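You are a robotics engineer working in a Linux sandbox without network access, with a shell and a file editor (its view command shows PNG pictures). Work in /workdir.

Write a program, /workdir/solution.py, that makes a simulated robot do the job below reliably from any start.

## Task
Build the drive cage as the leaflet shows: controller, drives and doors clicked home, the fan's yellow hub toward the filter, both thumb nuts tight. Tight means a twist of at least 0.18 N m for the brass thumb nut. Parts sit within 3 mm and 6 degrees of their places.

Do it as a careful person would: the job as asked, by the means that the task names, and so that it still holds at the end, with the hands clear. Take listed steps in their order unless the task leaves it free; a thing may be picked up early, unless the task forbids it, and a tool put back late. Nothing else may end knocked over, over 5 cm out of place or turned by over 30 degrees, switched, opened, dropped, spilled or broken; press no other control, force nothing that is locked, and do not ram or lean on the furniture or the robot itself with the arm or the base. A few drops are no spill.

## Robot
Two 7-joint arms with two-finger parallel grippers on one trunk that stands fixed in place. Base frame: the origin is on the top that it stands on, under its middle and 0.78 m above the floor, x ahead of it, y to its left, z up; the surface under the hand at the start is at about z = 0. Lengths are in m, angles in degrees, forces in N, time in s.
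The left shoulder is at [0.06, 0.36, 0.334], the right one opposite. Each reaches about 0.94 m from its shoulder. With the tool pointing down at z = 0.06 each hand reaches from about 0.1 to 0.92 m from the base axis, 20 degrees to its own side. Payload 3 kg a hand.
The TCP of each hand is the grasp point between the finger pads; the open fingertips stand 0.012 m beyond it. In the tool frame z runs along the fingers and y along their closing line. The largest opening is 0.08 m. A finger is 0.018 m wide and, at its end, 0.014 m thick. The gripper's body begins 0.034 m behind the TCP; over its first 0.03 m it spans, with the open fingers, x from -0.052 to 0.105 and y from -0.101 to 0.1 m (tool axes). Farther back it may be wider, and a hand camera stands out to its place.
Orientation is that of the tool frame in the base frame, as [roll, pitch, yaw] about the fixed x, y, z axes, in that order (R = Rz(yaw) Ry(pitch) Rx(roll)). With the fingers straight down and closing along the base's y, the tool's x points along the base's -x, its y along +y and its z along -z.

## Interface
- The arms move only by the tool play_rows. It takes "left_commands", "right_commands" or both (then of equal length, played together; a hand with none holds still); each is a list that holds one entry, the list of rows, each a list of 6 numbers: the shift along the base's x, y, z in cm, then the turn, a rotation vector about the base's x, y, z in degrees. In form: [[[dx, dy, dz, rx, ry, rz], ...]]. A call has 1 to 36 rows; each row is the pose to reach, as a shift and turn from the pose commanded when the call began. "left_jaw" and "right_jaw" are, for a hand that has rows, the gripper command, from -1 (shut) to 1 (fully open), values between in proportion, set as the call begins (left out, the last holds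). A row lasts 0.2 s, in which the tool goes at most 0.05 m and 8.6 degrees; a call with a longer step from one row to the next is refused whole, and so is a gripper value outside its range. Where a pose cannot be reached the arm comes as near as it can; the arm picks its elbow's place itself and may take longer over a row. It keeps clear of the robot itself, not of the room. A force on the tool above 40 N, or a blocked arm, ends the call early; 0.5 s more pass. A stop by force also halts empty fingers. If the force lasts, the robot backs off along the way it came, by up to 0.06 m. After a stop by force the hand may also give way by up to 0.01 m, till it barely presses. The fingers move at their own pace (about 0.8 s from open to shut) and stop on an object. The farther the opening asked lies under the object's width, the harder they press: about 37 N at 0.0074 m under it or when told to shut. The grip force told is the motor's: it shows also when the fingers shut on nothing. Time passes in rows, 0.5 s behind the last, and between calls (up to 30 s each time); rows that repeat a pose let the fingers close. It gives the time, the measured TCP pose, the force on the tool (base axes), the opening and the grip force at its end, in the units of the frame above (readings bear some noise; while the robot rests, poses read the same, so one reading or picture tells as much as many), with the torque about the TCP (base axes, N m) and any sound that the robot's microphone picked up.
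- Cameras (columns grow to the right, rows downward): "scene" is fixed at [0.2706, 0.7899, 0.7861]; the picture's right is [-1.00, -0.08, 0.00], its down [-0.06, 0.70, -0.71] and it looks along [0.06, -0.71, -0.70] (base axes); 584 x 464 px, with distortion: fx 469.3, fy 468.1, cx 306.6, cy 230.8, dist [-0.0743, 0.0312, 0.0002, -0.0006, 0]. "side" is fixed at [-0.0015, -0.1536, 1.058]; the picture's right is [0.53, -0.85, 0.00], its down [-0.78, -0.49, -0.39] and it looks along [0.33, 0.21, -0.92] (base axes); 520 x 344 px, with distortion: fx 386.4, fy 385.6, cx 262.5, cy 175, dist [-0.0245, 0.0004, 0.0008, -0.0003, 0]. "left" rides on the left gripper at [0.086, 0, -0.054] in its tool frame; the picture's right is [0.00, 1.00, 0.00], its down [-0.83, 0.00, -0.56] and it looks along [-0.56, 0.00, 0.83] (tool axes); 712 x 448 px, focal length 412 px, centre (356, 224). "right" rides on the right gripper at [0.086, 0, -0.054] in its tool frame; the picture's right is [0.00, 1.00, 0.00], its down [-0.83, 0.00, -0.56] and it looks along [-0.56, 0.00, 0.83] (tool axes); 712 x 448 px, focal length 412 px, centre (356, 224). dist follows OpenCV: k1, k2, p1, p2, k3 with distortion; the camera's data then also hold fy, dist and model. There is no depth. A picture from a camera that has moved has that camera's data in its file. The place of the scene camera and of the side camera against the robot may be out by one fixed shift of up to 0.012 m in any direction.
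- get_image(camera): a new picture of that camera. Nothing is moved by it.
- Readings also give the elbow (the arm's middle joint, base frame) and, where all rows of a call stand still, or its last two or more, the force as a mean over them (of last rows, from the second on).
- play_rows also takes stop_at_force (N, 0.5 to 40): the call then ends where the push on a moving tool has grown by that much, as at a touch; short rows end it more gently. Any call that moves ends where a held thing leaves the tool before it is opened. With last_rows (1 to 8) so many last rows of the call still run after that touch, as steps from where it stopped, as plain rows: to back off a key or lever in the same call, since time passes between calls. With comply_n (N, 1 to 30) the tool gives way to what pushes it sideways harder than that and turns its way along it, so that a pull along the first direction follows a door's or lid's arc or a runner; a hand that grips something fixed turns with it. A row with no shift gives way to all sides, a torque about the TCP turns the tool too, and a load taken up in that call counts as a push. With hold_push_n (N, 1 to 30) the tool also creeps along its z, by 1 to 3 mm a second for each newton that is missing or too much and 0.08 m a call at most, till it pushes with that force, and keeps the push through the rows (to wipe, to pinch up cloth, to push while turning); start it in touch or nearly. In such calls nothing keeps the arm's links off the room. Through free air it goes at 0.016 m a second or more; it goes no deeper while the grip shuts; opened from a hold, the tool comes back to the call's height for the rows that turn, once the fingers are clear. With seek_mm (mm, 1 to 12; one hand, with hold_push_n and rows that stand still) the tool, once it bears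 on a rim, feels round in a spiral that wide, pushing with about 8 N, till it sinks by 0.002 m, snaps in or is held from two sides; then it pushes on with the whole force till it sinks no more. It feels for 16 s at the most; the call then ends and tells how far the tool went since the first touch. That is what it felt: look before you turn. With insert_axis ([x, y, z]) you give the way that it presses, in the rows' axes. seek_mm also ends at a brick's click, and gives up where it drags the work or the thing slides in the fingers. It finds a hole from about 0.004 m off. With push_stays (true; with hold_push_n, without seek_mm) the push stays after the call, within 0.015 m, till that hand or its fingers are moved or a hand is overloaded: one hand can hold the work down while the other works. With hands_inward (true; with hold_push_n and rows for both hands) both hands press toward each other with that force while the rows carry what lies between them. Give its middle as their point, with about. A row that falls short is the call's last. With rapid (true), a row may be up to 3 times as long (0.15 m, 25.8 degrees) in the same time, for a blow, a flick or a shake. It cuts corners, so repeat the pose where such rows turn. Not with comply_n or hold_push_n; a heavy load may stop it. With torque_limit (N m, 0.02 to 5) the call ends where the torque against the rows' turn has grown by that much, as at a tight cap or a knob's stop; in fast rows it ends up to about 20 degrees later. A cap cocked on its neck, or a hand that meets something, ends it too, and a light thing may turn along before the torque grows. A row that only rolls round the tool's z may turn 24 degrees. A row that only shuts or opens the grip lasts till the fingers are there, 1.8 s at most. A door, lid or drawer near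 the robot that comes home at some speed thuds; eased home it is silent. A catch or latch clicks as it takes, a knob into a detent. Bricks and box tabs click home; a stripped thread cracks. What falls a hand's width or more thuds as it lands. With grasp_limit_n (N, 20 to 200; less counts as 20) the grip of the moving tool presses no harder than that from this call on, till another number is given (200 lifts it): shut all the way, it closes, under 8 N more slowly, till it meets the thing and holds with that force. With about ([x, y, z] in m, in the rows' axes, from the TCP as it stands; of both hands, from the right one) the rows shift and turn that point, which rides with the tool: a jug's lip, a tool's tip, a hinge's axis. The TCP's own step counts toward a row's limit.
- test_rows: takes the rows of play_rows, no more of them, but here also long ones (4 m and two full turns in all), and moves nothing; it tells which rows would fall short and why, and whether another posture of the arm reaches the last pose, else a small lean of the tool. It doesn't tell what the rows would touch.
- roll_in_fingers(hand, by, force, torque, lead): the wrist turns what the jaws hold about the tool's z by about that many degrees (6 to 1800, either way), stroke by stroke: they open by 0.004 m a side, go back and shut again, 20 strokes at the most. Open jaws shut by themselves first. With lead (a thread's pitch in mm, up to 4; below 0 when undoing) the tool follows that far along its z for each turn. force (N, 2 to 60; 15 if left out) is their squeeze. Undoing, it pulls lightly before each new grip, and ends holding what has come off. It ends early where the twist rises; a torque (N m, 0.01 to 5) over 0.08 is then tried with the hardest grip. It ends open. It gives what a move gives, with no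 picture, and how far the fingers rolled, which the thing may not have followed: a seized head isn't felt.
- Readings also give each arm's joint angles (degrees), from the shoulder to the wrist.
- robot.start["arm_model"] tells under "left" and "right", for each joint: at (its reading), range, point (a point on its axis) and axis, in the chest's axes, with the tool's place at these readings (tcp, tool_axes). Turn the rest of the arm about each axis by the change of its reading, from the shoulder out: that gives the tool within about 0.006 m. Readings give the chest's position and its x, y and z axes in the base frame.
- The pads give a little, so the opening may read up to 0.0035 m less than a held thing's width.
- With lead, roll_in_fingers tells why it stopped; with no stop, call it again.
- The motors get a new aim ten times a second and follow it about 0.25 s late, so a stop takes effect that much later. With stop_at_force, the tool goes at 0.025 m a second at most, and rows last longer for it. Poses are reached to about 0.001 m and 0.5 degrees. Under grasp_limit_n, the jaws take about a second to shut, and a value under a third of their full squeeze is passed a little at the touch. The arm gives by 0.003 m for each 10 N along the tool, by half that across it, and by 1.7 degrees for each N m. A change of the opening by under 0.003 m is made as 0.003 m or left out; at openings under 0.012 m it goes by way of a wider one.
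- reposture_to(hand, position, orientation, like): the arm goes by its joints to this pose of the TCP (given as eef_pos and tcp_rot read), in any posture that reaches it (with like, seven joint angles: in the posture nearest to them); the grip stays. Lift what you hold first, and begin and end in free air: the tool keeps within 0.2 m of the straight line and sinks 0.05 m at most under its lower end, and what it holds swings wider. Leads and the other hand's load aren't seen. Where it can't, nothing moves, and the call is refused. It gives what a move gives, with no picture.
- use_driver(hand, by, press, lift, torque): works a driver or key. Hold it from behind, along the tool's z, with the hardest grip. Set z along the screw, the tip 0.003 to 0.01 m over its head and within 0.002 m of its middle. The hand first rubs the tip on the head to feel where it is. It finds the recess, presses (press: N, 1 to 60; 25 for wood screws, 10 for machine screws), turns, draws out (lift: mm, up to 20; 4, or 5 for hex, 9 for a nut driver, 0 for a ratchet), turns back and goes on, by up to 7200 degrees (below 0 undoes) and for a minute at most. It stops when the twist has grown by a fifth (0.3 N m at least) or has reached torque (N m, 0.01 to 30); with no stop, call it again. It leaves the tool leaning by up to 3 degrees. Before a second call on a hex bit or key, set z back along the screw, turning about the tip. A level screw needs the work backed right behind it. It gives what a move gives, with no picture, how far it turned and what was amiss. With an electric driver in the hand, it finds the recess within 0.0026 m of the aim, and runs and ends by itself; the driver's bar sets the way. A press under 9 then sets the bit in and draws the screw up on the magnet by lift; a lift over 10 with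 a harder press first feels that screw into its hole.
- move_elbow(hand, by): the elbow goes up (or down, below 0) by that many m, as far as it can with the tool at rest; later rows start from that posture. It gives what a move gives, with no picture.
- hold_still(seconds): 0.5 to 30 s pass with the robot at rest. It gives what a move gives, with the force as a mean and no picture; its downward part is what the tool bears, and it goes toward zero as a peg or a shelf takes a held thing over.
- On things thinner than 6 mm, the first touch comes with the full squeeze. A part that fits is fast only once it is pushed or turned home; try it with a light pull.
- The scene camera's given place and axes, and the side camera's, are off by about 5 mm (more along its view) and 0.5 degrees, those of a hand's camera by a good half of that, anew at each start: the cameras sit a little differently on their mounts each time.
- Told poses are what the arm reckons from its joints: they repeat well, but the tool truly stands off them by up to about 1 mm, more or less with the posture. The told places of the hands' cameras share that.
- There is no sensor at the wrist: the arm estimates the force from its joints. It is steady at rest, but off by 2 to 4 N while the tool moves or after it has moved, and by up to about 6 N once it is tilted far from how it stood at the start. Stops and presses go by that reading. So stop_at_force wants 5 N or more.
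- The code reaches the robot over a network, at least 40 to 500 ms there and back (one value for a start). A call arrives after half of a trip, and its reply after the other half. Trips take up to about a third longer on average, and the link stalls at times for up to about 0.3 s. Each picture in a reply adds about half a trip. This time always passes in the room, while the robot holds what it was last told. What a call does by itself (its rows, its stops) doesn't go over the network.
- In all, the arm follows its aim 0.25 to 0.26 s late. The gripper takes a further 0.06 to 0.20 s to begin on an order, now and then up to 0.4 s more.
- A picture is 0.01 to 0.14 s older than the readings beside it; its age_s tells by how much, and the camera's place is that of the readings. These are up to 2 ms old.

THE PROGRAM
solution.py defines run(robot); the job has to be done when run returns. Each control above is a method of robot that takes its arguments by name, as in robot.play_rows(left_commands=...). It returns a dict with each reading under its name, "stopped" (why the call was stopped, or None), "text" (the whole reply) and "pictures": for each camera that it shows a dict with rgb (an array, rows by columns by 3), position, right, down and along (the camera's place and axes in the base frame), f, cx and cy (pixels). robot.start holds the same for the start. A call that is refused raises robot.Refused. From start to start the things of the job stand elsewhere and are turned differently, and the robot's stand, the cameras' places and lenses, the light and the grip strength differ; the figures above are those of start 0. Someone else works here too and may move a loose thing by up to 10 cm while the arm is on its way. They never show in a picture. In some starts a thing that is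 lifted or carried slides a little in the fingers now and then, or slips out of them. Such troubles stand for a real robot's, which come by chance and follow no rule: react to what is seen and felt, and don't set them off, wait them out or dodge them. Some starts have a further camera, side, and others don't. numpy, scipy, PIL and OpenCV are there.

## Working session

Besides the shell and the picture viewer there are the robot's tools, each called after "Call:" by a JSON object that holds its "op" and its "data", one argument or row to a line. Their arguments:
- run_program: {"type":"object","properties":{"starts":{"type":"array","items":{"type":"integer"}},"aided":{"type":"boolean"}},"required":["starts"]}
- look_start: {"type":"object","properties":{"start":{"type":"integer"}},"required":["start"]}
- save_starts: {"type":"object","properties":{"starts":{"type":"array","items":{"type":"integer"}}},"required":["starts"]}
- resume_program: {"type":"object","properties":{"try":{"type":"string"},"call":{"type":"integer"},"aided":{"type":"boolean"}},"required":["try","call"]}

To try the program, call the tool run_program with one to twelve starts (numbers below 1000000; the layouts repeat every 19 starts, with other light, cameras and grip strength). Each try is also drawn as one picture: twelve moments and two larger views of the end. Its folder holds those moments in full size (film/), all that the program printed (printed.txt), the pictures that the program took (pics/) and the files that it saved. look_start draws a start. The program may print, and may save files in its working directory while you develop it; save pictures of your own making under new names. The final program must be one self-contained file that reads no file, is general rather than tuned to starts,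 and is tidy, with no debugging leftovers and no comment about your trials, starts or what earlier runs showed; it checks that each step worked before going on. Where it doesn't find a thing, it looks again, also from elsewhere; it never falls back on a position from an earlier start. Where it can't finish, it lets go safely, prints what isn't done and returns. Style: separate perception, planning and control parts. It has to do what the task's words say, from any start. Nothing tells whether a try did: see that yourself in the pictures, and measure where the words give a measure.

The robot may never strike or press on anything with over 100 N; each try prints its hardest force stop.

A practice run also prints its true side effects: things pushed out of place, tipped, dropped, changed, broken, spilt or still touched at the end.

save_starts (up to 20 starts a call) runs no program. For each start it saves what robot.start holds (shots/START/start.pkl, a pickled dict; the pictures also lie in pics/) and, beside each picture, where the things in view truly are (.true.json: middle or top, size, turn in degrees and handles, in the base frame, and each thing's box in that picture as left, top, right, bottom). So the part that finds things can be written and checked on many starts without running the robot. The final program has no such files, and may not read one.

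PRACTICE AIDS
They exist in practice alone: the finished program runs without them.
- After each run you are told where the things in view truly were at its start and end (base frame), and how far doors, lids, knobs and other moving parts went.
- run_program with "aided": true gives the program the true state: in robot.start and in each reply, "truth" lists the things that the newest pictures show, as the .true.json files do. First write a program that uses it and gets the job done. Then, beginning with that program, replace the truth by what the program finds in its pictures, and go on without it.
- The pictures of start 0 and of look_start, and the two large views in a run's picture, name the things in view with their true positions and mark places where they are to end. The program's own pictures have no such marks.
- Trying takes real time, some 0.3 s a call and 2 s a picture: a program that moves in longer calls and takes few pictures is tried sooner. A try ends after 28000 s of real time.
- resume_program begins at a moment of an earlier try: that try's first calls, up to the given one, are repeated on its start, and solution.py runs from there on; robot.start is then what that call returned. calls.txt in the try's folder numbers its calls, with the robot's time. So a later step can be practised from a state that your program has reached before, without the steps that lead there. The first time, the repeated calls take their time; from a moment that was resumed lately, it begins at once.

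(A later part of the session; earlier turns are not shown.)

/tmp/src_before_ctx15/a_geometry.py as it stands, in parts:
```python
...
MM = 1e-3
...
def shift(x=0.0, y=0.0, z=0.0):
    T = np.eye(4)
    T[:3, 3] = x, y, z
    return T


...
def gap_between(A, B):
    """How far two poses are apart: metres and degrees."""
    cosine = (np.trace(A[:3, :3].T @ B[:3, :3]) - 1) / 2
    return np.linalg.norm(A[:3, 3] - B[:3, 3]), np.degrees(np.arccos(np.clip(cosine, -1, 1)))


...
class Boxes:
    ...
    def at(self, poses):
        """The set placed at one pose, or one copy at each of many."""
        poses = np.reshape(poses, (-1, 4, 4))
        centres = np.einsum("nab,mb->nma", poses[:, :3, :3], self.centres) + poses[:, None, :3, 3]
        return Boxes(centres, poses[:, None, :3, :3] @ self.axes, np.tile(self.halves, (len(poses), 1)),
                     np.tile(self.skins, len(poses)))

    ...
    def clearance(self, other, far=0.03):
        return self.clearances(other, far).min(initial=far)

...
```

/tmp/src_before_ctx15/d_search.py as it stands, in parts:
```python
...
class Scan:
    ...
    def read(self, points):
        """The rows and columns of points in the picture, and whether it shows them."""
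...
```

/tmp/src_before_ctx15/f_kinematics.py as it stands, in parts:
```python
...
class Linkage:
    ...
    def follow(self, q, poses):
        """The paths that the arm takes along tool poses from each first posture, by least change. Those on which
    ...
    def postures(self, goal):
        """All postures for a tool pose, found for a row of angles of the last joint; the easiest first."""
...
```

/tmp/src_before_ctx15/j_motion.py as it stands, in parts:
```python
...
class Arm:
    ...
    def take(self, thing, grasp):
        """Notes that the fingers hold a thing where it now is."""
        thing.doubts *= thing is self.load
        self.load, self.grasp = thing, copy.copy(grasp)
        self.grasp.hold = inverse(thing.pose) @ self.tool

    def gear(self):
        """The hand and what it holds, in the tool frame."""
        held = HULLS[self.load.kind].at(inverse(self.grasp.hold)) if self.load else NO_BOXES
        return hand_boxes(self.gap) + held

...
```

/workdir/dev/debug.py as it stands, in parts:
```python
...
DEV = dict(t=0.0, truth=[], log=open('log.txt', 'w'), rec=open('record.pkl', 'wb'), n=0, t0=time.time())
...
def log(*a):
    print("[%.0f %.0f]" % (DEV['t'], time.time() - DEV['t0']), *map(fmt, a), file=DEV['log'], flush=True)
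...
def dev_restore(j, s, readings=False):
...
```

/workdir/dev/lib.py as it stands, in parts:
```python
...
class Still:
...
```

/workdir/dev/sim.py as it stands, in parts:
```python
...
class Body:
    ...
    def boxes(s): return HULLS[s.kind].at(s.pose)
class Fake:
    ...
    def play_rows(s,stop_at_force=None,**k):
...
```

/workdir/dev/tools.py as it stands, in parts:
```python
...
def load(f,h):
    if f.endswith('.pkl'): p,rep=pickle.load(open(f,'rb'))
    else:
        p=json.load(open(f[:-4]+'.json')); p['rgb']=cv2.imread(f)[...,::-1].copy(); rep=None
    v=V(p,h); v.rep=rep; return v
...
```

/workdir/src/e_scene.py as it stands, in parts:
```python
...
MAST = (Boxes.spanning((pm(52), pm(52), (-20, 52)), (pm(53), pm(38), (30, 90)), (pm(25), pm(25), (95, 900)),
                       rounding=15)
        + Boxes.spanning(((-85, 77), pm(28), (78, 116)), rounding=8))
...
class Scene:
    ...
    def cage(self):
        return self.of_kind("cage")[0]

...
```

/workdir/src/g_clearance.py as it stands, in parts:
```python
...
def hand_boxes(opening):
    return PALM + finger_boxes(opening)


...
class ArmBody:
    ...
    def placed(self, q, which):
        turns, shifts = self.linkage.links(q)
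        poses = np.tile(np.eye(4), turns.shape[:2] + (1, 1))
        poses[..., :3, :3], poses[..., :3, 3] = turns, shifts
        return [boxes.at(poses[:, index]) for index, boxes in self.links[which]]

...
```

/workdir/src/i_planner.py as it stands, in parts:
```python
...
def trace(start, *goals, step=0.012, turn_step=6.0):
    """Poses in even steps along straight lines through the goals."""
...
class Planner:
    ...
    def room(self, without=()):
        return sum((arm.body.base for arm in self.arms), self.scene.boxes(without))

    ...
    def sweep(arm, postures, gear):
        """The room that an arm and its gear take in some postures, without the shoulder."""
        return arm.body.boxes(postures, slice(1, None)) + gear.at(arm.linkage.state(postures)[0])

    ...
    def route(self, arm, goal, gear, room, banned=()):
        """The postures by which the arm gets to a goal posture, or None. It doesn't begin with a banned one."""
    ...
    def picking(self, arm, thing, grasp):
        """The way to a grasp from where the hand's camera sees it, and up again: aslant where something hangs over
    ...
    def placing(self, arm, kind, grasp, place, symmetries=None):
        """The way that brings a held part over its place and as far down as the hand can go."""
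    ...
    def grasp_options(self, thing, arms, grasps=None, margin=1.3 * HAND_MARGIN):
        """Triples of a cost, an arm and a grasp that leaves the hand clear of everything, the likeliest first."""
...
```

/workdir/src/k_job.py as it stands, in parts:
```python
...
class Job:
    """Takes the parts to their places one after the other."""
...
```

```bash
cd /workdir; cat > /tmp/a.py <<'EOF'
exec(open('/workdir/dev/lib.py').read())
start=pickle.load(open('/workdir/shots/80/start.pkl','rb')); st=pickle.load(open('/workdir/runs/058_start80/state.pkl','rb'))
_,state=pickle.load(open('/workdir/dev/states/4.pkl','rb'))
j=Job(Still(start)); DEV['job']=j; dev_restore(j,state,True)
for a in j.arms: a.read(st); a.aim=a.tool
for t in j.scene.things: log(t.kind,t.pose)
print(j.scene.extent)
a=j.arms[1]; L=j.arms[0]
print(a.linkage.range.T, a.linkage.shoulder)
parts={'own base':a.body.base,'own column':a.body.column,'other base':L.body.base,'mast':MAST,'all':j.scene.boxes([t for t in j.scene.things if t.kind=='nut'])}
for z in (0,.02,.05,.08,.12,.16,.2):
    p=a.linkage.follow(a.q,trace(a.tool,shift(z=z)@a.tool)) if z else a.q[None,None]
    if not len(p): print(z,'no path'); continue
    q=p[0,-1]; print(z,q,{k:[round(b.clearance(v,far=.05)/MM) for b in a.body.placed(q,slice(1,None))]+[round(hand_boxes(a.gap).at(shift(z=z)@a.tool).clearance(v,far=.05)/MM)] for k,v in parts.items() if k in('own base','all')})
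EOF
OMP_NUM_THREADS=1 python3 /tmp/a.py
```

```text
[0 0] cage <289.9 29.8 -0.5|-0.0 -0.0 -90.0>
[0 0] leaflet <602.4 -78.0 0.0|-0.0 -0.1 -93.0>
[0 0] bar <432.0 -286.3 19.0|0.0 0.0 77.4>
[0 0] door <408.2 -110.8 10.9|102.5 -89.7 0.9>
[0 0] door <157.7 -140.8 11.0|-75.2 -89.9 -157.1>
[0 0] door <162.7 15.9 10.8|149.0 -89.8 85.7>
[0 0] door <428.6 -37.4 10.8|170.8 -89.8 116.6>
[0 0] controller <359.0 329.0 63.1|-0.2 -0.6 -53.0>
[0 0] filter <337.0 360.4 72.0|0.1 0.3 -54.0>
[0 0] drive <375.9 307.0 58.1|-0.1 0.0 -53.8>
[0 0] drive <429.1 234.2 58.0|-0.2 -0.1 -53.9>
[0 0] drive <411.4 258.5 58.1|-0.1 0.1 -53.7>
[0 0] drive <393.7 282.9 58.1|0.0 0.2 -53.6>
[0 0] fan <280.1 -354.0 43.0|0.0 0.0 -89.1>
[0 0] nut <198.3 -67.7 6.5|0.1 0.1 0.5>
[0 0] nut <369.2 -320.3 14.5|0.1 -0.0 7.9>
[0 0] drive rest <382.9 297.4 -1.3|0.1 -0.0 -53.8>
[0 0] fan rest <279.6 -275.6 -0.9|-0.0 -0.1 -89.4>
[0 0] bar rest <412.7 -281.5 -0.9|-0.0 -0.1 -102.4>
[(np.float64(-0.025), np.float64(0.7749999999999995)), (np.float64(-0.5699999999999998), np.float64(0.4900000000000012))]
[[-164.  -99. -164.    6. -164.  -33. -209.]
 [ 164.   99.  164.  174.  164.  179.  119.]] [ 0.06 -0.36  0.33]
0 [ 51.7  12.  -30.  165.3  54.3   7.2 -69.1] {'own base': [25, 50, 50, 50, 50, 50, 50], 'all': [50, 50, 50, 50, 50, 50, 11]}
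0.02 [ 66.13   5.45 -49.9  169.34  30.53   8.14 -51.12] {'own base': [27, 50, 50, 50, 50, 50, 50], 'all': [50, 50, 50, 50, 50, 50, 31]}
0.05 no path
0.08 no path
0.12 no path
0.16 no path
0.2 no path
```

```bash
cd /workdir; cat > solution.py <<'EOF'
import pickle
def show(r):
    print(round(r['t'],1), r['stopped'], r['text'][:r['text'].index('t: ')], r['right_eef_pos'], r['right_tcp_rot'], r['right_joint angles'])
def run(robot):
    out=[]
    for k in range(6):
        r=robot.play_rows(right_commands=[[[0,0,2.8,0,0,0]]*2]); show(r); out.append({k:v for k,v in r.items() if k!='pictures'})
    for k in range(3):
        r=robot.play_rows(right_commands=[[[0,0,-2.8,0,0,0]]*2]); show(r); out.append({k:v for k,v in r.items() if k!='pictures'})
    pickle.dump(out, open('states.pkl', 'wb'))
EOF
ls runs/056_start80/pics | awk -F_ '{print $1}' | uniq | tail -8 | tr '\n' ' '; for n in 634 636; do cat runs/056_start80/pics/${n}_right.json; echo; done
```

```text
613 614 621 622 630 631 634 636 {"position": [0.3021, -0.373, 0.1867], "right": [-0.6078, 0.7941, -0.0013], "down": [0.656, 0.5029, 0.563], "along": [0.4477, 0.3413, -0.8265], "f": 411.9, "cx": 356.0, "cy": 224.0, "age_s": 0.038}
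{"position": [0.3026, -0.3735, 0.1317], "right": [-0.6075, 0.7944, 0.0019], "down": [0.6578, 0.5017, 0.5618], "along": [0.4453, 0.3424, -0.8273], "f": 411.9, "cx": 356.0, "cy": 224.0, "age_s": 0.023}
```

Call:
{"op": "resume_program", "data": {
  "try": "056_start80",
  "call": 586,
  "aided": true
}}

```text
start 80: the program ran to its end; ended at 1181 s after 9 calls; force stops 0; side effects: cage nut0 is still touched; picture: runs/059_start80/film.png
truly, at the start (base frame, m): cage fan middle [0.28, -0.354, 0.043], turned -89.0 degrees; dust filter middle [0.337, 0.36, 0.072], turned -54.0 degrees; lock bar middle [0.432, -0.286, 0.019], turned -102.0 degrees; slim drive middle [0.429, 0.234, 0.058], turned -54.0 degrees; slim drive middle [0.412, 0.259, 0.058], turned -54.0 degrees; slim drive middle [0.394, 0.283, 0.058], turned -54.0 degrees; slim drive middle [0.376, 0.307, 0.058], turned -54.0 degrees; bay door middle [0.157, -0.14, 0.011], turned -51.0 degrees; bay door middle [0.163, 0.016, 0.011], turned 57.0 degrees; bay door middle [0.428, -0.037, 0.011], turned 109.0 degrees; bay door middle [0.408, -0.11, 0.011], turned -75.0 degrees; brass thumb nut middle [0.369, -0.32, 0.015], turned -160.0 degrees; brass thumb nut middle [0.198, -0.067, 0.007], turned 72.0 degrees; controller board middle [0.359, 0.331, 0.063], turned -54.0 degrees; drive cage leaflet middle [0.604, -0.077, 0.133], turned -93.0 degrees; lock bar rest middle [0.413, -0.282, 0.008], turned -102.0 degrees
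truly, at the end (base frame, m): cage fan middle [0.29, -0.022, 0.097], turned -90.0 degrees; dust filter middle [0.29, -0.05, 0.084], turned -90.0 degrees; lock bar middle [0.312, 0.03, 0.139], turned -90.0 degrees; slim drive middle [0.29, 0.08, 0.07], turned -90.0 degrees; bay door middle [0.29, 0.032, 0.136], turned -90.0 degrees; bay door middle [0.29, 0.008, 0.136], turned -90.0 degrees; bay door middle [0.29, 0.056, 0.136], turned -90.0 degrees; bay door middle [0.29, 0.08, 0.136], turned -90.0 degrees; brass thumb nut middle [0.369, -0.32, 0.124], turned -165.0 degrees; brass thumb nut middle [0.198, -0.067, 0.007], turned 72.0 degrees; controller board middle [0.29, 0.103, 0.075], turned -90.0 degrees; lock bar rest middle [0.413, -0.282, 0.008], turned -102.0 degrees; bay door rest middle [0.279, -0.276, 0.01], turned -89.0 degrees; drive cage frame middle [0.29, 0.03, 0.083], turned -90.0 degrees; drive cage leaflet middle [0.604, -0.077, 0.133], turned -93.0 degrees; drive rest middle [0.383, 0.297, 0.014], turned -54.0 degrees
1170.1 None  [0.3689, -0.3202, 0.0746] [-179.9, 0.1, -142.8] [78.3, 1.5, -68.0, 171.0, 9.5, 8.5, -36.3]
1173.0 None  [0.369, -0.3202, 0.1035] [-179.9, 0.1, -142.8] [117.5, 41.2, -90.8, 165.3, 73.3, 43.4, -78.1]
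1174.2 None  [0.369, -0.3203, 0.1309] [-179.9, 0.1, -142.8] [124.3, 44.6, -99.8, 166.3, 67.7, 48.3, -74.8]
1175.3 None  [0.3686, -0.3207, 0.159] [-179.9, 0.1, -142.8] [128.9, 49.0, -107.4, 166.6, 62.8, 54.1, -72.4]
1176.5 None  [0.3691, -0.3201, 0.1868] [-179.9, 0.1, -142.8] [131.6, 53.2, -113.5, 165.9, 58.3, 59.6, -70.7]
1177.6 None  [0.3689, -0.3204, 0.215] [-179.9, 0.1, -142.8] [133.1, 56.8, -118.7, 164.8, 54.1, 64.9, -69.5]
1178.8 None  [0.3685, -0.3201, 0.187] [-179.9, 0.1, -142.8] [131.8, 53.4, -113.5, 166.1, 58.4, 59.8, -70.7]
1179.9 None  [0.3691, -0.3203, 0.1594] [-179.9, 0.1, -142.8] [128.9, 49.2, -107.3, 166.5, 62.8, 54.2, -72.4]
1181.1 None  [0.3694, -0.3201, 0.1314] [-179.9, 0.1, -142.8] [124.3, 44.5, -100.0, 166.3, 67.5, 48.3, -74.7]
```

```bash
cd /workdir; cp dev/solution_final_055.py solution.py; ls runs | tail -3
```

```text
056_start91
058_start80
059_start80
```

```bash
cd /workdir; cat > /tmp/a.py <<'EOF'
exec(open('/workdir/dev/lib.py').read())
start=pickle.load(open('/workdir/shots/80/start.pkl','rb')); st=pickle.load(open('/workdir/runs/058_start80/state.pkl','rb'))
_,state=pickle.load(open('/workdir/dev/states/4.pkl','rb'))
j=Job(Still(start)); DEV['job']=j; dev_restore(j,state,True)
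for a in j.arms: a.read(st); a.aim=a.tool
for pl in j.places[:12]:
    t=[t for t in j.scene.things if t.kind==pl.kind and t.place is None][0]; t.pose=j.scene.cage.pose@pl.pose; t.place=pl; j.done+=1
a=j.arms[1]; L=j.arms[0]; P=j.planner
nut=[t for t in j.scene.things if t.kind=='nut'][1]
tool=shift(z=-.025)@a.tool
for cost,arm,g in P.grasp_options(nut,[a]):
    w=P.picking(arm,nut,g); pl=P.placing(arm,'nut',g,j.places[12])
    log(cost,nut.pose@g.hold,w and (round(w.cost,2),round(w.effort,2)),pl and round(pl.cost,2))
    if w and gap_between(nut.pose@g.hold,tool)[1]<25: print(w.postures); [log(p) for p in w.poses]
for r in pickle.load(open('/workdir/runs/059_start80/states.pkl','rb')):
    a.read(r); print(a.q,[round(b.clearance(P.room([nut]),far=.05)/MM) for b in a.body.placed(a.q,slice(1,None))], r['right_elbow'])
EOF
OMP_NUM_THREADS=1 python3 /tmp/a.py; cat src/h_grasps.py | sed -n 1,181p
```

```text
[0 0] 0.50 <369.2 -320.3 22.0|179.9 0.0 -172.1> (np.float64(2.68), np.float64(2.1)) 0.20
[0 0] 0.50 <369.2 -320.3 22.0|179.9 0.1 -142.1> (np.float64(2.27), np.float64(1.87)) 0.20
[[  69.41  -42.15  -78.75  166.46  -65.35   46.29   13.  ]
 [  79.65  -35.15  -91.44  165.23  -71.24   37.34   16.91]
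 [  95.34  -31.77 -108.77  162.49  -79.2    30.42   23.24]
 [ 108.28  -35.61 -123.4   158.5   -89.94   29.     31.34]
 [ 102.44  -29.77 -115.84  161.45  -80.88   26.83   25.24]
 [  84.15  -22.91  -94.08  166.02  -63.12   25.71   12.52]
 [  64.27  -28.13  -71.64  168.08  -53.68   33.62    5.61]
 [  57.47  -38.53  -62.38  167.83  -50.89   45.21    4.3 ]
 [  54.48  -46.31  -55.53  166.51  -46.78   54.76    2.99]]
[0 0] <369.2 -320.5 132.0|179.9 0.1 -142.1>
[0 0] <369.2 -320.3 22.0|179.9 0.1 -142.1>
[0 0] <369.2 -320.3 47.0|179.9 0.1 -142.1>
[0 0] <369.2 -320.3 204.0|179.9 0.1 -142.1>
[0 1] 0.50 <369.2 -320.3 22.0|180.0 0.1 -112.1> (np.float64(2.68), np.float64(2.1)) 0.20
[0 1] 0.50 <369.2 -320.3 22.0|-180.0 0.1 -82.1> (np.float64(2.27), np.float64(1.88)) 0.20
[0 1] 0.50 <369.2 -320.3 22.0|-179.9 0.1 -52.1> (np.float64(2.68), np.float64(2.1)) 0.20
[0 1] 0.50 <369.2 -320.3 22.0|-179.9 0.0 -22.1> (np.float64(2.27), np.float64(1.88)) 0.20
[0 1] 0.50 <369.2 -320.3 22.0|-179.9 -0.0 7.9> (np.float64(2.68), np.float64(2.1)) 0.20
[0 1] 0.50 <369.2 -320.3 22.0|-179.9 -0.1 37.9> (np.float64(2.68), np.float64(2.14)) 0.20
[0 1] 0.50 <369.2 -320.3 22.0|-180.0 -0.1 67.9> (np.float64(3.32), np.float64(2.82)) 0.20
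[0 2] 0.50 <369.2 -320.3 22.0|180.0 -0.1 97.9> None 0.20
[0 2] 0.50 <369.2 -320.3 22.0|179.9 -0.1 127.9> (np.float64(2.84), np.float64(2.52)) 0.20
[0 2] 0.50 <369.2 -320.3 22.0|179.9 -0.0 157.9> (np.float64(2.35), np.float64(1.87)) 0.20
[ 78.3   1.5 -68.  171.    9.5   8.5 -36.3] [28, 50, 50, 50, 50, 50] [0.143, -0.337, 0.649]
[117.5  41.2 -90.8 165.3  73.3  43.4 -78.1] [22, -2, 50, 50, 50, 50] [0.0369, -0.1379, 0.573]
[124.3  44.6 -99.8 166.3  67.7  48.3 -74.8] [21, -3, 38, 50, 50, 50] [0.0081, -0.139, 0.5691]
[ 128.9   49.  -107.4  166.6   62.8   54.1  -72.4] [21, -3, 21, 50, 50, 50] [-0.0191, -0.1379, 0.5602]
[ 131.6   53.2 -113.5  165.9   58.3   59.6  -70.7] [21, 0, 11, 50, 50, 50] [-0.0379, -0.135, 0.55]
[ 133.1   56.8 -118.7  164.8   54.1   64.9  -69.5] [21, 3, 7, 50, 50, 50] [-0.0532, -0.1328, 0.5399]
[ 131.8   53.4 -113.5  166.1   58.4   59.8  -70.7] [21, 1, 10, 50, 50, 50] [-0.04, -0.135, 0.549]
[ 128.9   49.2 -107.3  166.5   62.8   54.2  -72.4] [21, -3, 20, 50, 50, 50] [-0.019, -0.137, 0.559]
[ 124.3   44.5 -100.   166.3   67.5   48.3  -74.7] [21, -2, 39, 50, 50, 50] [0.0081, -0.14, 0.569]


# --- Grasps.

class Grasp:
    """How the tool holds a part: its pose in the part's frame, the width between the pads, and the opening
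    that the fingers come with. Of the grasps in one family only the best that fits is tried."""

    def __init__(self, hold, width, opening, cost=0.0, family=None, skew=None):
        self.hold, self.width, self.opening, self.cost, self.family = hold, width, opening, cost, family
        self.rough, self.skew = skew is not None, skew or 0.0  # the closing fingers swivel the part by `skew`

    def fits(self, gap):
        """Whether the fingers read as if they held the part this way."""
        if self.rough:
            return 0.0015 < gap < self.opening - 0.003
        return max(0.0015, self.width - 0.0038) < gap < self.width + 0.002

    def released(self):
        """The opening at which the fingers have let go."""
        return self.opening if self.rough else float(np.clip(self.width + RELEASE, LEAST_OPENING, 0.08))


RELEASE, LEAST_OPENING = 0.007, 0.0125
HAND_MARGIN, SKIM = 0.0008, 0.0014  # a hand keeps so far from things, and a rough grasp from the table
PAD = np.array(grid(np.linspace(-8, 8, 7), [0], np.linspace(-6, 10.5, 12))) * MM


def pinches(kind, across, faces, patch, points, leans, spares=(12, 8), cost=0.0, least=0.14):
    """Grasps that close along the part's "x" or "y" on two faces. `patch` is their extent in the other two
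    axes, where the TCP lies at one of `points`; all in mm. The tool leans about the closing line, and at `least`
    such a share of a pad touches."""
    axis, width, grasps = "xy".index(across), np.ptp(faces) * MM, []
    upright = turn("z", 90 - 90 * axis) @ DOWN
    for (u, v), lean, flip in grid(points, leans, (0, 180)):
        hold = shift(*np.insert([u, v], axis, np.mean(faces)) * MM) @ turn(across, lean) @ upright @ turn("z", flip)
        pad = np.delete(carry(hold, PAD), axis, 1) / MM
        touching = np.all((pad >= np.min(patch, 1)) & (pad <= np.max(patch, 1)), 1).mean()
        if touching >= least:
            grasps += [Grasp(hold, width, min(0.08, width + spare * MM),
                             cost + (1 - touching) + abs(u - points[0][0]) / 100 + 0.15 * rank,
                             (across, faces, lean, flip, round(u / 20))) for rank, spare in enumerate(spares)]
    return clear_of(kind, grasps)


def clear_of(kind, grasps):
    """Those grasps whose open hand doesn't touch the part itself."""
    return [g for g, room in zip(grasps, hand_room(grasps, np.eye(4), HULLS[kind])) if room > HAND_MARGIN]


def hand_room(grasps, pose, room):
    """For each grasp of a part at `pose`, the gap between the open hand and the room."""
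    gaps, openings = np.zeros(len(grasps)), np.round([g.opening for g in grasps], 4)
    for opening in np.unique(openings):
        same = np.flatnonzero(openings == opening)
        tools = pose @ np.array([grasps[i].hold for i in same])
        gaps[same] = hand_boxes(opening).at(tools).clearances(room, far=0.004).reshape(len(same), -1).min(1)
    return gaps


def edge_pinches(kind, thickness, length, height, half_width=35):
    """Grasps on the side edges of a plate: from its top end, and from over a face for where it lies flat."""
    middle, edges, patch = np.mean(thickness), pm(half_width), (thickness, length)
    return (pinches(kind, "y", edges, patch, [(middle, height)], both_ways(22, 45), (10,), 0.8)
            + pinches(kind, "y", edges, patch, grid(middle + np.array(both_ways(*np.arange(0.7, 15, 0.7))), [height]),
                      both_ways(40, 47, 56, 66, 75)[1:], (10,), 0.6, least=0.02))


@functools.cache
def grasps_of(kind):
    """Plates are taken by their faces, or else by their edges; doors by the ends of their grip."""
    upright = both_ways(12, 24, 34, 44)
    if kind == "controller":
        return (pinches(kind, "x", (-4, 4), (pm(19.5), (3, 52.5)), grid((0, 7, -7), (46, 49, 52)), upright, (10, 8))
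                + edge_pinches(kind, (-8, 1), pm(55), 46) + edge_pinches(kind, (-2.4, 4), (3, 52.5), 46, 18))
    if kind == "drive":
        return (pinches(kind, "x", pm(3.5), (pm(35), pm(50)), grid((0, 12, -12, 24, -24), (43, 47)), upright)
                + edge_pinches(kind, pm(3.5), pm(50), 43))
    if kind == "fan":
        return (pinches(kind, "x", pm(7.5), (pm(35), pm(35)), grid((0, 12, -12), (30,)), upright)
                + edge_pinches(kind, pm(7.5), pm(35), 29))
    if kind == "filter":
        return (pinches(kind, "x", pm(2.5), ((-28, -4), (40, 64)), grid((-16,), (58, 61)), upright)
                + edge_pinches(kind, pm(2.5), (-64, 46), 38))
    if kind == "door":
        return pinches(kind, "y", (-34.3, -2.3), (pm(4), (-0.9, 14.4)), grid([0, *range(-12, 13)], range(7, 19)),
                       both_ways(15, 70, 80, 100, 115), (10, 6))
    if kind == "bar":
        return pinches(kind, "y", pm(9), (pm(110), pm(4)), grid((0, 38, -38, 44, -44), (4, 9.5)), (0,), (10, 7))
    return [Grasp(turn("z", yaw) @ g.hold, g.width, g.opening, g.cost, yaw) for yaw in range(0, 360, 30)
            for g in pinches(kind, "y", pm(12.8), (pm(9), (-2.5, 6.5)), [(0, 7.5), (0, 10)], (0,))[::2]]


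@functools.cache
def skin_of(kind):
    """Points all over a part's surface."""
    shape, random, points = SHAPES[kind], np.random.default_rng(0), [SHAPES[kind].points]
    for eye in grid(*[pm(1)] * 3):
        aims = random.uniform(shape.corners.min(0), shape.corners.max(0), (1500, 3))
        depth = shape.cast(np.array(eye, float), unit(aims - eye))[0]
        points.append((eye + unit(aims - eye) * depth[:, None])[np.isfinite(depth)])
    return np.vstack(points)


def between_pads(points):
    """Those points of the tool's frame that the pads would close on."""
    return points[np.all((points[:, ::2] >= PAD.min(0)[::2]) & (points[:, ::2] <= PAD.max(0)[::2]), 1)]


def pinched(kind, pose):
    """The middle of what lies between the pads, for a part's pose in the tool frame."""
    between = between_pads(carry(pose, skin_of(kind)))
    return (between.min(0) + between.max(0)) / 2 if len(between) else np.zeros(3)


def closing_frames(thing):
    """Yields upright frames at a part's middle whose y is a line along which fingers may close on it, each with a
    name. Where the part lies aslant, they also come tilted so that y is one of its own axes."""
    extents = np.ptp(thing.shape.corners, axis=0) * np.linalg.norm(thing.pose[:2, :3], axis=0)
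    x, y = thing.pose[:2, np.argmax(extents * [1.1, 1, 1])]
    for yaw in range(0, 360, 90):
        level = shift(*carry(thing.pose, thing.shape.centre)) @ turn("z", yaw + np.degrees(np.arctan2(y, x)))
        yield (yaw, "level"), level
        along = level[:3, 1] @ thing.pose[:3, :3]
        own = thing.pose[:3, np.abs(along).argmax()] * np.sign(along[np.abs(along).argmax()])
        if np.abs(along).max() < 0.995:
            ahead = unit(np.cross(own, UP))
            yield (yaw, "tilted"), frame(level[:3, 3], np.c_[ahead, own, np.cross(ahead, own)])


def rim_grasps(nut, family=None):
    """Grasps across a nut's level diameters that lean about them, to get it out of a corner or to turn it over."""
    middle, (x, y, z), grasps = shift(*carry(nut.pose, (0, 0, 2 * MM))), nut.pose[:3, 2], []
    yaws = np.arange(0, 360, 15) if abs(z) > 0.98 else np.degrees(np.arctan2(y, x)) + np.array([0, 180])
    for (index, yaw), lean in grid(enumerate(yaws), (*both_ways(8, 14, 18, 20, 22, 26), 32, 38, 44, 50)):
        own = (index // 2 if len(yaws) > 2 else index, round(lean / 13))
        tool = inverse(nut.pose) @ middle @ turn("z", yaw) @ turn("y", lean) @ DOWN
        grasps += [Grasp(tool @ shift(np.sign(lean) * aside * MM, 0, -depth * MM), 0.0256, 0.04,
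                         1 + np.hypot(aside, depth) / 20, own, skew=0.0)
                   for aside, depth in grid((0, 3, 6), (3, 6, 8.5, 10, 11.5, 13)) if family in (None, own)]
    return grasps


def rough_grasps(thing, family=None):
    """Grasps from above on whatever edges a part offers as it lies: good enough to move it to a better spot."""
    if thing.kind == "nut":
        return rim_grasps(thing, family)
    skin, grasps = carry(thing.pose, skin_of(thing.kind)), []
    leans, alongs = both_ways(10, 20, 34, 46), both_ways(0.12, 0.3, 0.5, 0.7)
    for (name, base), lean, along in grid(closing_frames(thing), leans, alongs):
        if family and family[1:3] != (name, lean):
            continue
        local = carry(inverse(base), skin) - [along * thing.shape.radius, 0, 0]
        top = local[np.abs(local[:, 0]) < 8 * MM, 2].max(initial=0.0)
        on_top = base @ shift(along * thing.shape.radius, 0, top) @ turn("y", lean) @ DOWN
        lowest = SKIM - finger_boxes(0.0).at(on_top).bottom()
        for height in np.unique(np.maximum(np.array([-8, -2, 3, 6]) * MM, lowest + np.array([0, 0, 0, 1.5]) * MM)):
            tool = shift(*base[:3, 2] * height) @ on_top
            cost = 2 + abs(along) / 2 + (tool[2, 3] - skin[:, 2].min()) * 10
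            grasps += closings(thing, tool, carry(inverse(tool), skin), cost, ("rough", name, lean))
    return clear_of(thing.kind, grasps)


def closings(thing, tool, skin, cost, family):
    """The ways for the fingers to close on what a tool pose has between its pads: square on, or so that they
    swivel it. `skin` is in the tool's frame."""
    between, grasps = between_pads(skin), []
    if len(between) < 15 or not 3 * MM < np.ptp(between[:, 1]) < 0.072:
        return grasps
    low, high = between[:, 1].min(), between[:, 1].max()
    first, second = (between[np.abs(between[:, 1] - face) < 0.6 * MM][:, ::2] for face in (low, high))
    askew = np.linalg.norm(first[:, None] - second, axis=2).min() / (high - low)
    cost += askew + np.abs(np.r_[first, second][:, 0].mean()) * 50
    for skew, spare in grid(both_ways(5, 12, 20, 30), (14, 9)):
        slant = abs(np.tan(np.radians(skew)))
        opening = (high - low) * np.hypot(1, slant) + (spare + 18 * slant) * MM
        if askew < 0.45 and slant * (high - low) < 0.011 and opening < 0.084:
            hold = inverse(thing.pose) @ swivelled(tool @ shift(y=(low + high) / 2), skew)
            grasps.append(Grasp(hold, high - low, min(0.08, round(opening, 3)), cost + slant + 2 / spare,
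                                (*family, skew), skew))
    return grasps
```

```bash
cd /workdir; cat > /tmp/b.py <<'EOF'
exec(open('/workdir/dev/lib.py').read())
start=pickle.load(open('/workdir/shots/80/start.pkl','rb')); st=pickle.load(open('/workdir/runs/058_start80/state.pkl','rb'))
_,state=pickle.load(open('/workdir/dev/states/4.pkl','rb'))
j=Job(Still(start)); DEV['job']=j; dev_restore(j,state,True)
for a in j.arms: a.read(st); a.aim=a.tool
for pl in j.places[:12]:
    t=[t for t in j.scene.things if t.kind==pl.kind and t.place is None][0]; t.pose=j.scene.cage.pose@pl.pose; t.place=pl; j.done+=1
a=j.arms[1]; L=j.arms[0]; P=j.planner
nut=[t for t in j.scene.things if t.kind=='nut'][1]
tool=shift(z=-.025)@a.tool
EOF
cat /tmp/b.py > /tmp/a.py; cat >> /tmp/a.py <<'EOF'
for cost,arm,g in P.grasp_options(nut,[L]):
    w=P.picking(arm,nut,g); pl=P.placing(arm,'nut',g,j.places[12])
    log(cost,nut.pose@g.hold,w and (round(w.cost,2),round(w.effort,2)),pl and round(pl.cost,2))
g=min((g for _,_,g in P.grasp_options(nut,[a])),key=lambda g:gap_between(nut.pose@g.hold,tool)[1])
nut.pose=shift(z=.025)@nut.pose; a.take(nut,g)
for r in pickle.load(open('/workdir/runs/059_start80/states.pkl','rb'))[:6]:
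    a.read(r); a.aim=a.tool; room=P.room([nut]); w=P.placing(a,'nut',a.grasp,j.places[12]); t0=time.time()
    r1=P.route(a,w.postures[0],a.gear(),room); r2=P.route(a,P.stows[a][0][0],a.gear(),room)
    print(a.q,w.postures[0],round(P.sweep(a,a.q,a.gear()).clearance(room)/MM),r1 and len(r1),r2 and len(r2),time.time()-t0)
EOF
OMP_NUM_THREADS=1 python3 /tmp/a.py
```

```text
[0 0] 1.46 <369.2 -320.3 22.0|179.9 0.0 -172.1> (np.float64(0.84), np.float64(0.33)) 0.39
[0 0] 1.46 <369.2 -320.3 22.0|179.9 0.1 -142.1> (np.float64(1.39), np.float64(0.79)) 0.39
[0 1] 1.46 <369.2 -320.3 22.0|180.0 0.1 -112.1> (np.float64(3.93), np.float64(3.51)) 0.39
[0 1] 1.46 <369.2 -320.3 22.0|-180.0 0.1 -82.1> (np.float64(1.37), np.float64(0.98)) 0.39
[0 1] 1.46 <369.2 -320.3 22.0|-179.9 0.1 -52.1> (np.float64(0.66), np.float64(0.33)) 0.39
[0 1] 1.46 <369.2 -320.3 22.0|-179.9 0.0 -22.1> (np.float64(0.74), np.float64(0.41)) 0.39
[0 1] 1.46 <369.2 -320.3 22.0|-179.9 -0.0 7.9> (np.float64(0.66), np.float64(0.33)) 0.39
[0 1] 1.46 <369.2 -320.3 22.0|-179.9 -0.1 37.9> (np.float64(0.74), np.float64(0.41)) 0.39
[0 1] 1.46 <369.2 -320.3 22.0|-180.0 -0.1 67.9> (np.float64(0.66), np.float64(0.33)) 0.39
[0 2] 1.46 <369.2 -320.3 22.0|180.0 -0.1 97.9> (np.float64(0.74), np.float64(0.41)) 0.39
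[0 2] 1.46 <369.2 -320.3 22.0|179.9 -0.1 127.9> (np.float64(0.66), np.float64(0.33)) 0.39
[0 2] 1.46 <369.2 -320.3 22.0|179.9 -0.0 157.9> (np.float64(0.82), np.float64(0.41)) 0.39
[ 78.3   1.5 -68.  171.    9.5   8.5 -36.3] [ 64.45  10.13  -1.7  126.02   0.52  43.7  -87.  ] 28 2 1 0.03679823875427246
[117.5  41.2 -90.8 165.3  73.3  43.4 -78.1] [  63.5    10.17   -0.77  125.93    0.47   43.87 -147.  ] -2 2 2 0.07513308525085449
[124.3  44.6 -99.8 166.3  67.7  48.3 -74.8] [  63.5    10.17   -0.77  125.93    0.47   43.87 -147.  ] -3 3 2 0.0881662368774414
[ 128.9   49.  -107.4  166.6   62.8   54.1  -72.4] [  63.5    10.17   -0.77  125.93    0.47   43.87 -147.  ] -3 3 2 0.18959999084472656
[ 131.6   53.2 -113.5  165.9   58.3   59.6  -70.7] [  63.5    10.17   -0.77  125.93    0.47   43.87 -147.  ] 0 3 3 0.21516132354736328
[ 133.1   56.8 -118.7  164.8   54.1   64.9  -69.5] [  63.5    10.17   -0.77  125.93    0.47   43.87 -147.  ] 3 3 4 0.10113692283630371
```

```bash
cd /workdir; cat > solution.py <<'EOF'
import pickle
def show(r):
    print(round(r['t'],1), r['stopped'], r['text'][:r['text'].index('t: ')], r['right_eef_pos'], r['right_tcp_rot'], r['right_joint angles'], r['right_elbow'], r['left_joint angles'])
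def run(robot):
    out=[{k:v for k,v in robot.start.items() if k!='pictures'}]; show(robot.start)
    for d in ([0,0,2.8],[0,0,2.8],[3,0,0],[3,0,0],[3,0,0],[3,0,0]):
        r=robot.play_rows(right_commands=[[d+[0,0,0]]*2]); show(r); out.append({k:v for k,v in r.items() if k!='pictures'})
    pickle.dump(out, open('states.pkl', 'wb'))
EOF
```

```text
(no output)
```

Call:
{"op": "resume_program", "data": {
  "try": "056_start80",
  "call": 593,
  "aided": true
}}

```text
start 80: the program ran to its end; ended at 1194 s after 6 calls; force stops 0; side effects: cage nut0 is still touched; picture: runs/060_start80/film.png
truly, at the start (base frame, m): cage fan middle [0.28, -0.354, 0.043], turned -89.0 degrees; dust filter middle [0.337, 0.36, 0.072], turned -54.0 degrees; lock bar middle [0.432, -0.286, 0.019], turned -102.0 degrees; slim drive middle [0.429, 0.234, 0.058], turned -54.0 degrees; slim drive middle [0.412, 0.259, 0.058], turned -54.0 degrees; slim drive middle [0.394, 0.283, 0.058], turned -54.0 degrees; slim drive middle [0.376, 0.307, 0.058], turned -54.0 degrees; bay door middle [0.157, -0.14, 0.011], turned -51.0 degrees; bay door middle [0.163, 0.016, 0.011], turned 57.0 degrees; bay door middle [0.428, -0.037, 0.011], turned 109.0 degrees; bay door middle [0.408, -0.11, 0.011], turned -75.0 degrees; brass thumb nut middle [0.369, -0.32, 0.015], turned -160.0 degrees; brass thumb nut middle [0.198, -0.067, 0.007], turned 72.0 degrees; controller board middle [0.359, 0.331, 0.063], turned -54.0 degrees; drive cage leaflet middle [0.604, -0.077, 0.133], turned -93.0 degrees; lock bar rest middle [0.413, -0.282, 0.008], turned -102.0 degrees
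truly, at the end (base frame, m): cage fan middle [0.29, -0.022, 0.097], turned -90.0 degrees; dust filter middle [0.29, -0.05, 0.084], turned -90.0 degrees; lock bar middle [0.312, 0.03, 0.139], turned -90.0 degrees; slim drive middle [0.29, 0.08, 0.07], turned -90.0 degrees; bay door middle [0.29, 0.032, 0.136], turned -90.0 degrees; bay door middle [0.29, 0.008, 0.136], turned -90.0 degrees; bay door middle [0.29, 0.056, 0.136], turned -90.0 degrees; bay door middle [0.29, 0.08, 0.136], turned -90.0 degrees; brass thumb nut middle [0.489, -0.32, 0.18], turned -165.0 degrees; brass thumb nut middle [0.198, -0.067, 0.007], turned 72.0 degrees; controller board middle [0.29, 0.103, 0.075], turned -90.0 degrees; lock bar rest middle [0.413, -0.282, 0.008], turned -102.0 degrees; bay door rest middle [0.279, -0.276, 0.01], turned -89.0 degrees; drive cage leaflet middle [0.604, -0.077, 0.133], turned -93.0 degrees; drive cage frame middle [0.29, 0.03, 0.083], turned -90.0 degrees; drive rest middle [0.383, 0.297, 0.014], turned -54.0 degrees
1186.7 None  [0.3687, -0.3196, 0.1322] [-179.9, 0.1, -142.8] [122.3, 55.2, -96.7, 165.5, 74.0, 58.0, -78.0] [-0.006, -0.1008, 0.522] [21.7, -53.7, 0.7, 166.8, 22.9, 60.7, -78.3]
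1187.8 None  [0.3689, -0.3198, 0.1595] [-179.9, 0.1, -142.8] [125.5, 58.4, -103.5, 165.7, 68.8, 62.6, -75.9] [-0.025, -0.102, 0.516] [21.7, -53.6, 0.7, 166.8, 22.9, 60.7, -78.3]
1188.9 None  [0.3686, -0.3198, 0.188] [-179.9, 0.1, -142.8] [127.9, 61.2, -109.8, 165.2, 63.6, 67.0, -74.2] [-0.0411, -0.1039, 0.511] [21.7, -53.6, 0.7, 166.8, 22.9, 60.7, -78.3]
1190.1 None  [0.3989, -0.3195, 0.1879] [-179.9, 0.1, -142.8] [121.2, 57.8, -106.5, 160.1, 63.5, 65.0, -75.0] [-0.0039, -0.101, 0.5221] [21.8, -53.7, 0.7, 166.9, 22.9, 60.7, -78.3]
1191.2 None  [0.4284, -0.3203, 0.1884] [-179.9, 0.1, -142.8] [114.8, 55.1, -103.2, 155.1, 62.9, 63.8, -75.3] [0.0289, -0.1009, 0.5302] [21.7, -53.7, 0.7, 166.9, 22.9, 60.7, -78.3]
1192.4 None  [0.458, -0.3197, 0.1878] [-179.9, 0.1, -142.8] [108.6, 52.9, -99.6, 150.0, 62.2, 62.7, -75.1] [0.0601, -0.103, 0.535] [21.8, -53.7, 0.7, 166.9, 22.9, 60.7, -78.3]
1193.5 None  [0.489, -0.32, 0.188] [-179.9, 0.1, -142.8] [101.9, 52.2, -95.7, 144.5, 62.0, 62.9, -74.9] [0.0898, -0.1038, 0.5339] [21.7, -53.6, 0.6, 166.8, 22.9, 60.7, -78.3]
```

```bash
cd /workdir; cp dev/solution_final_055.py solution.py; ls runs | tail -3
```

```text
058_start80
059_start80
060_start80
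```

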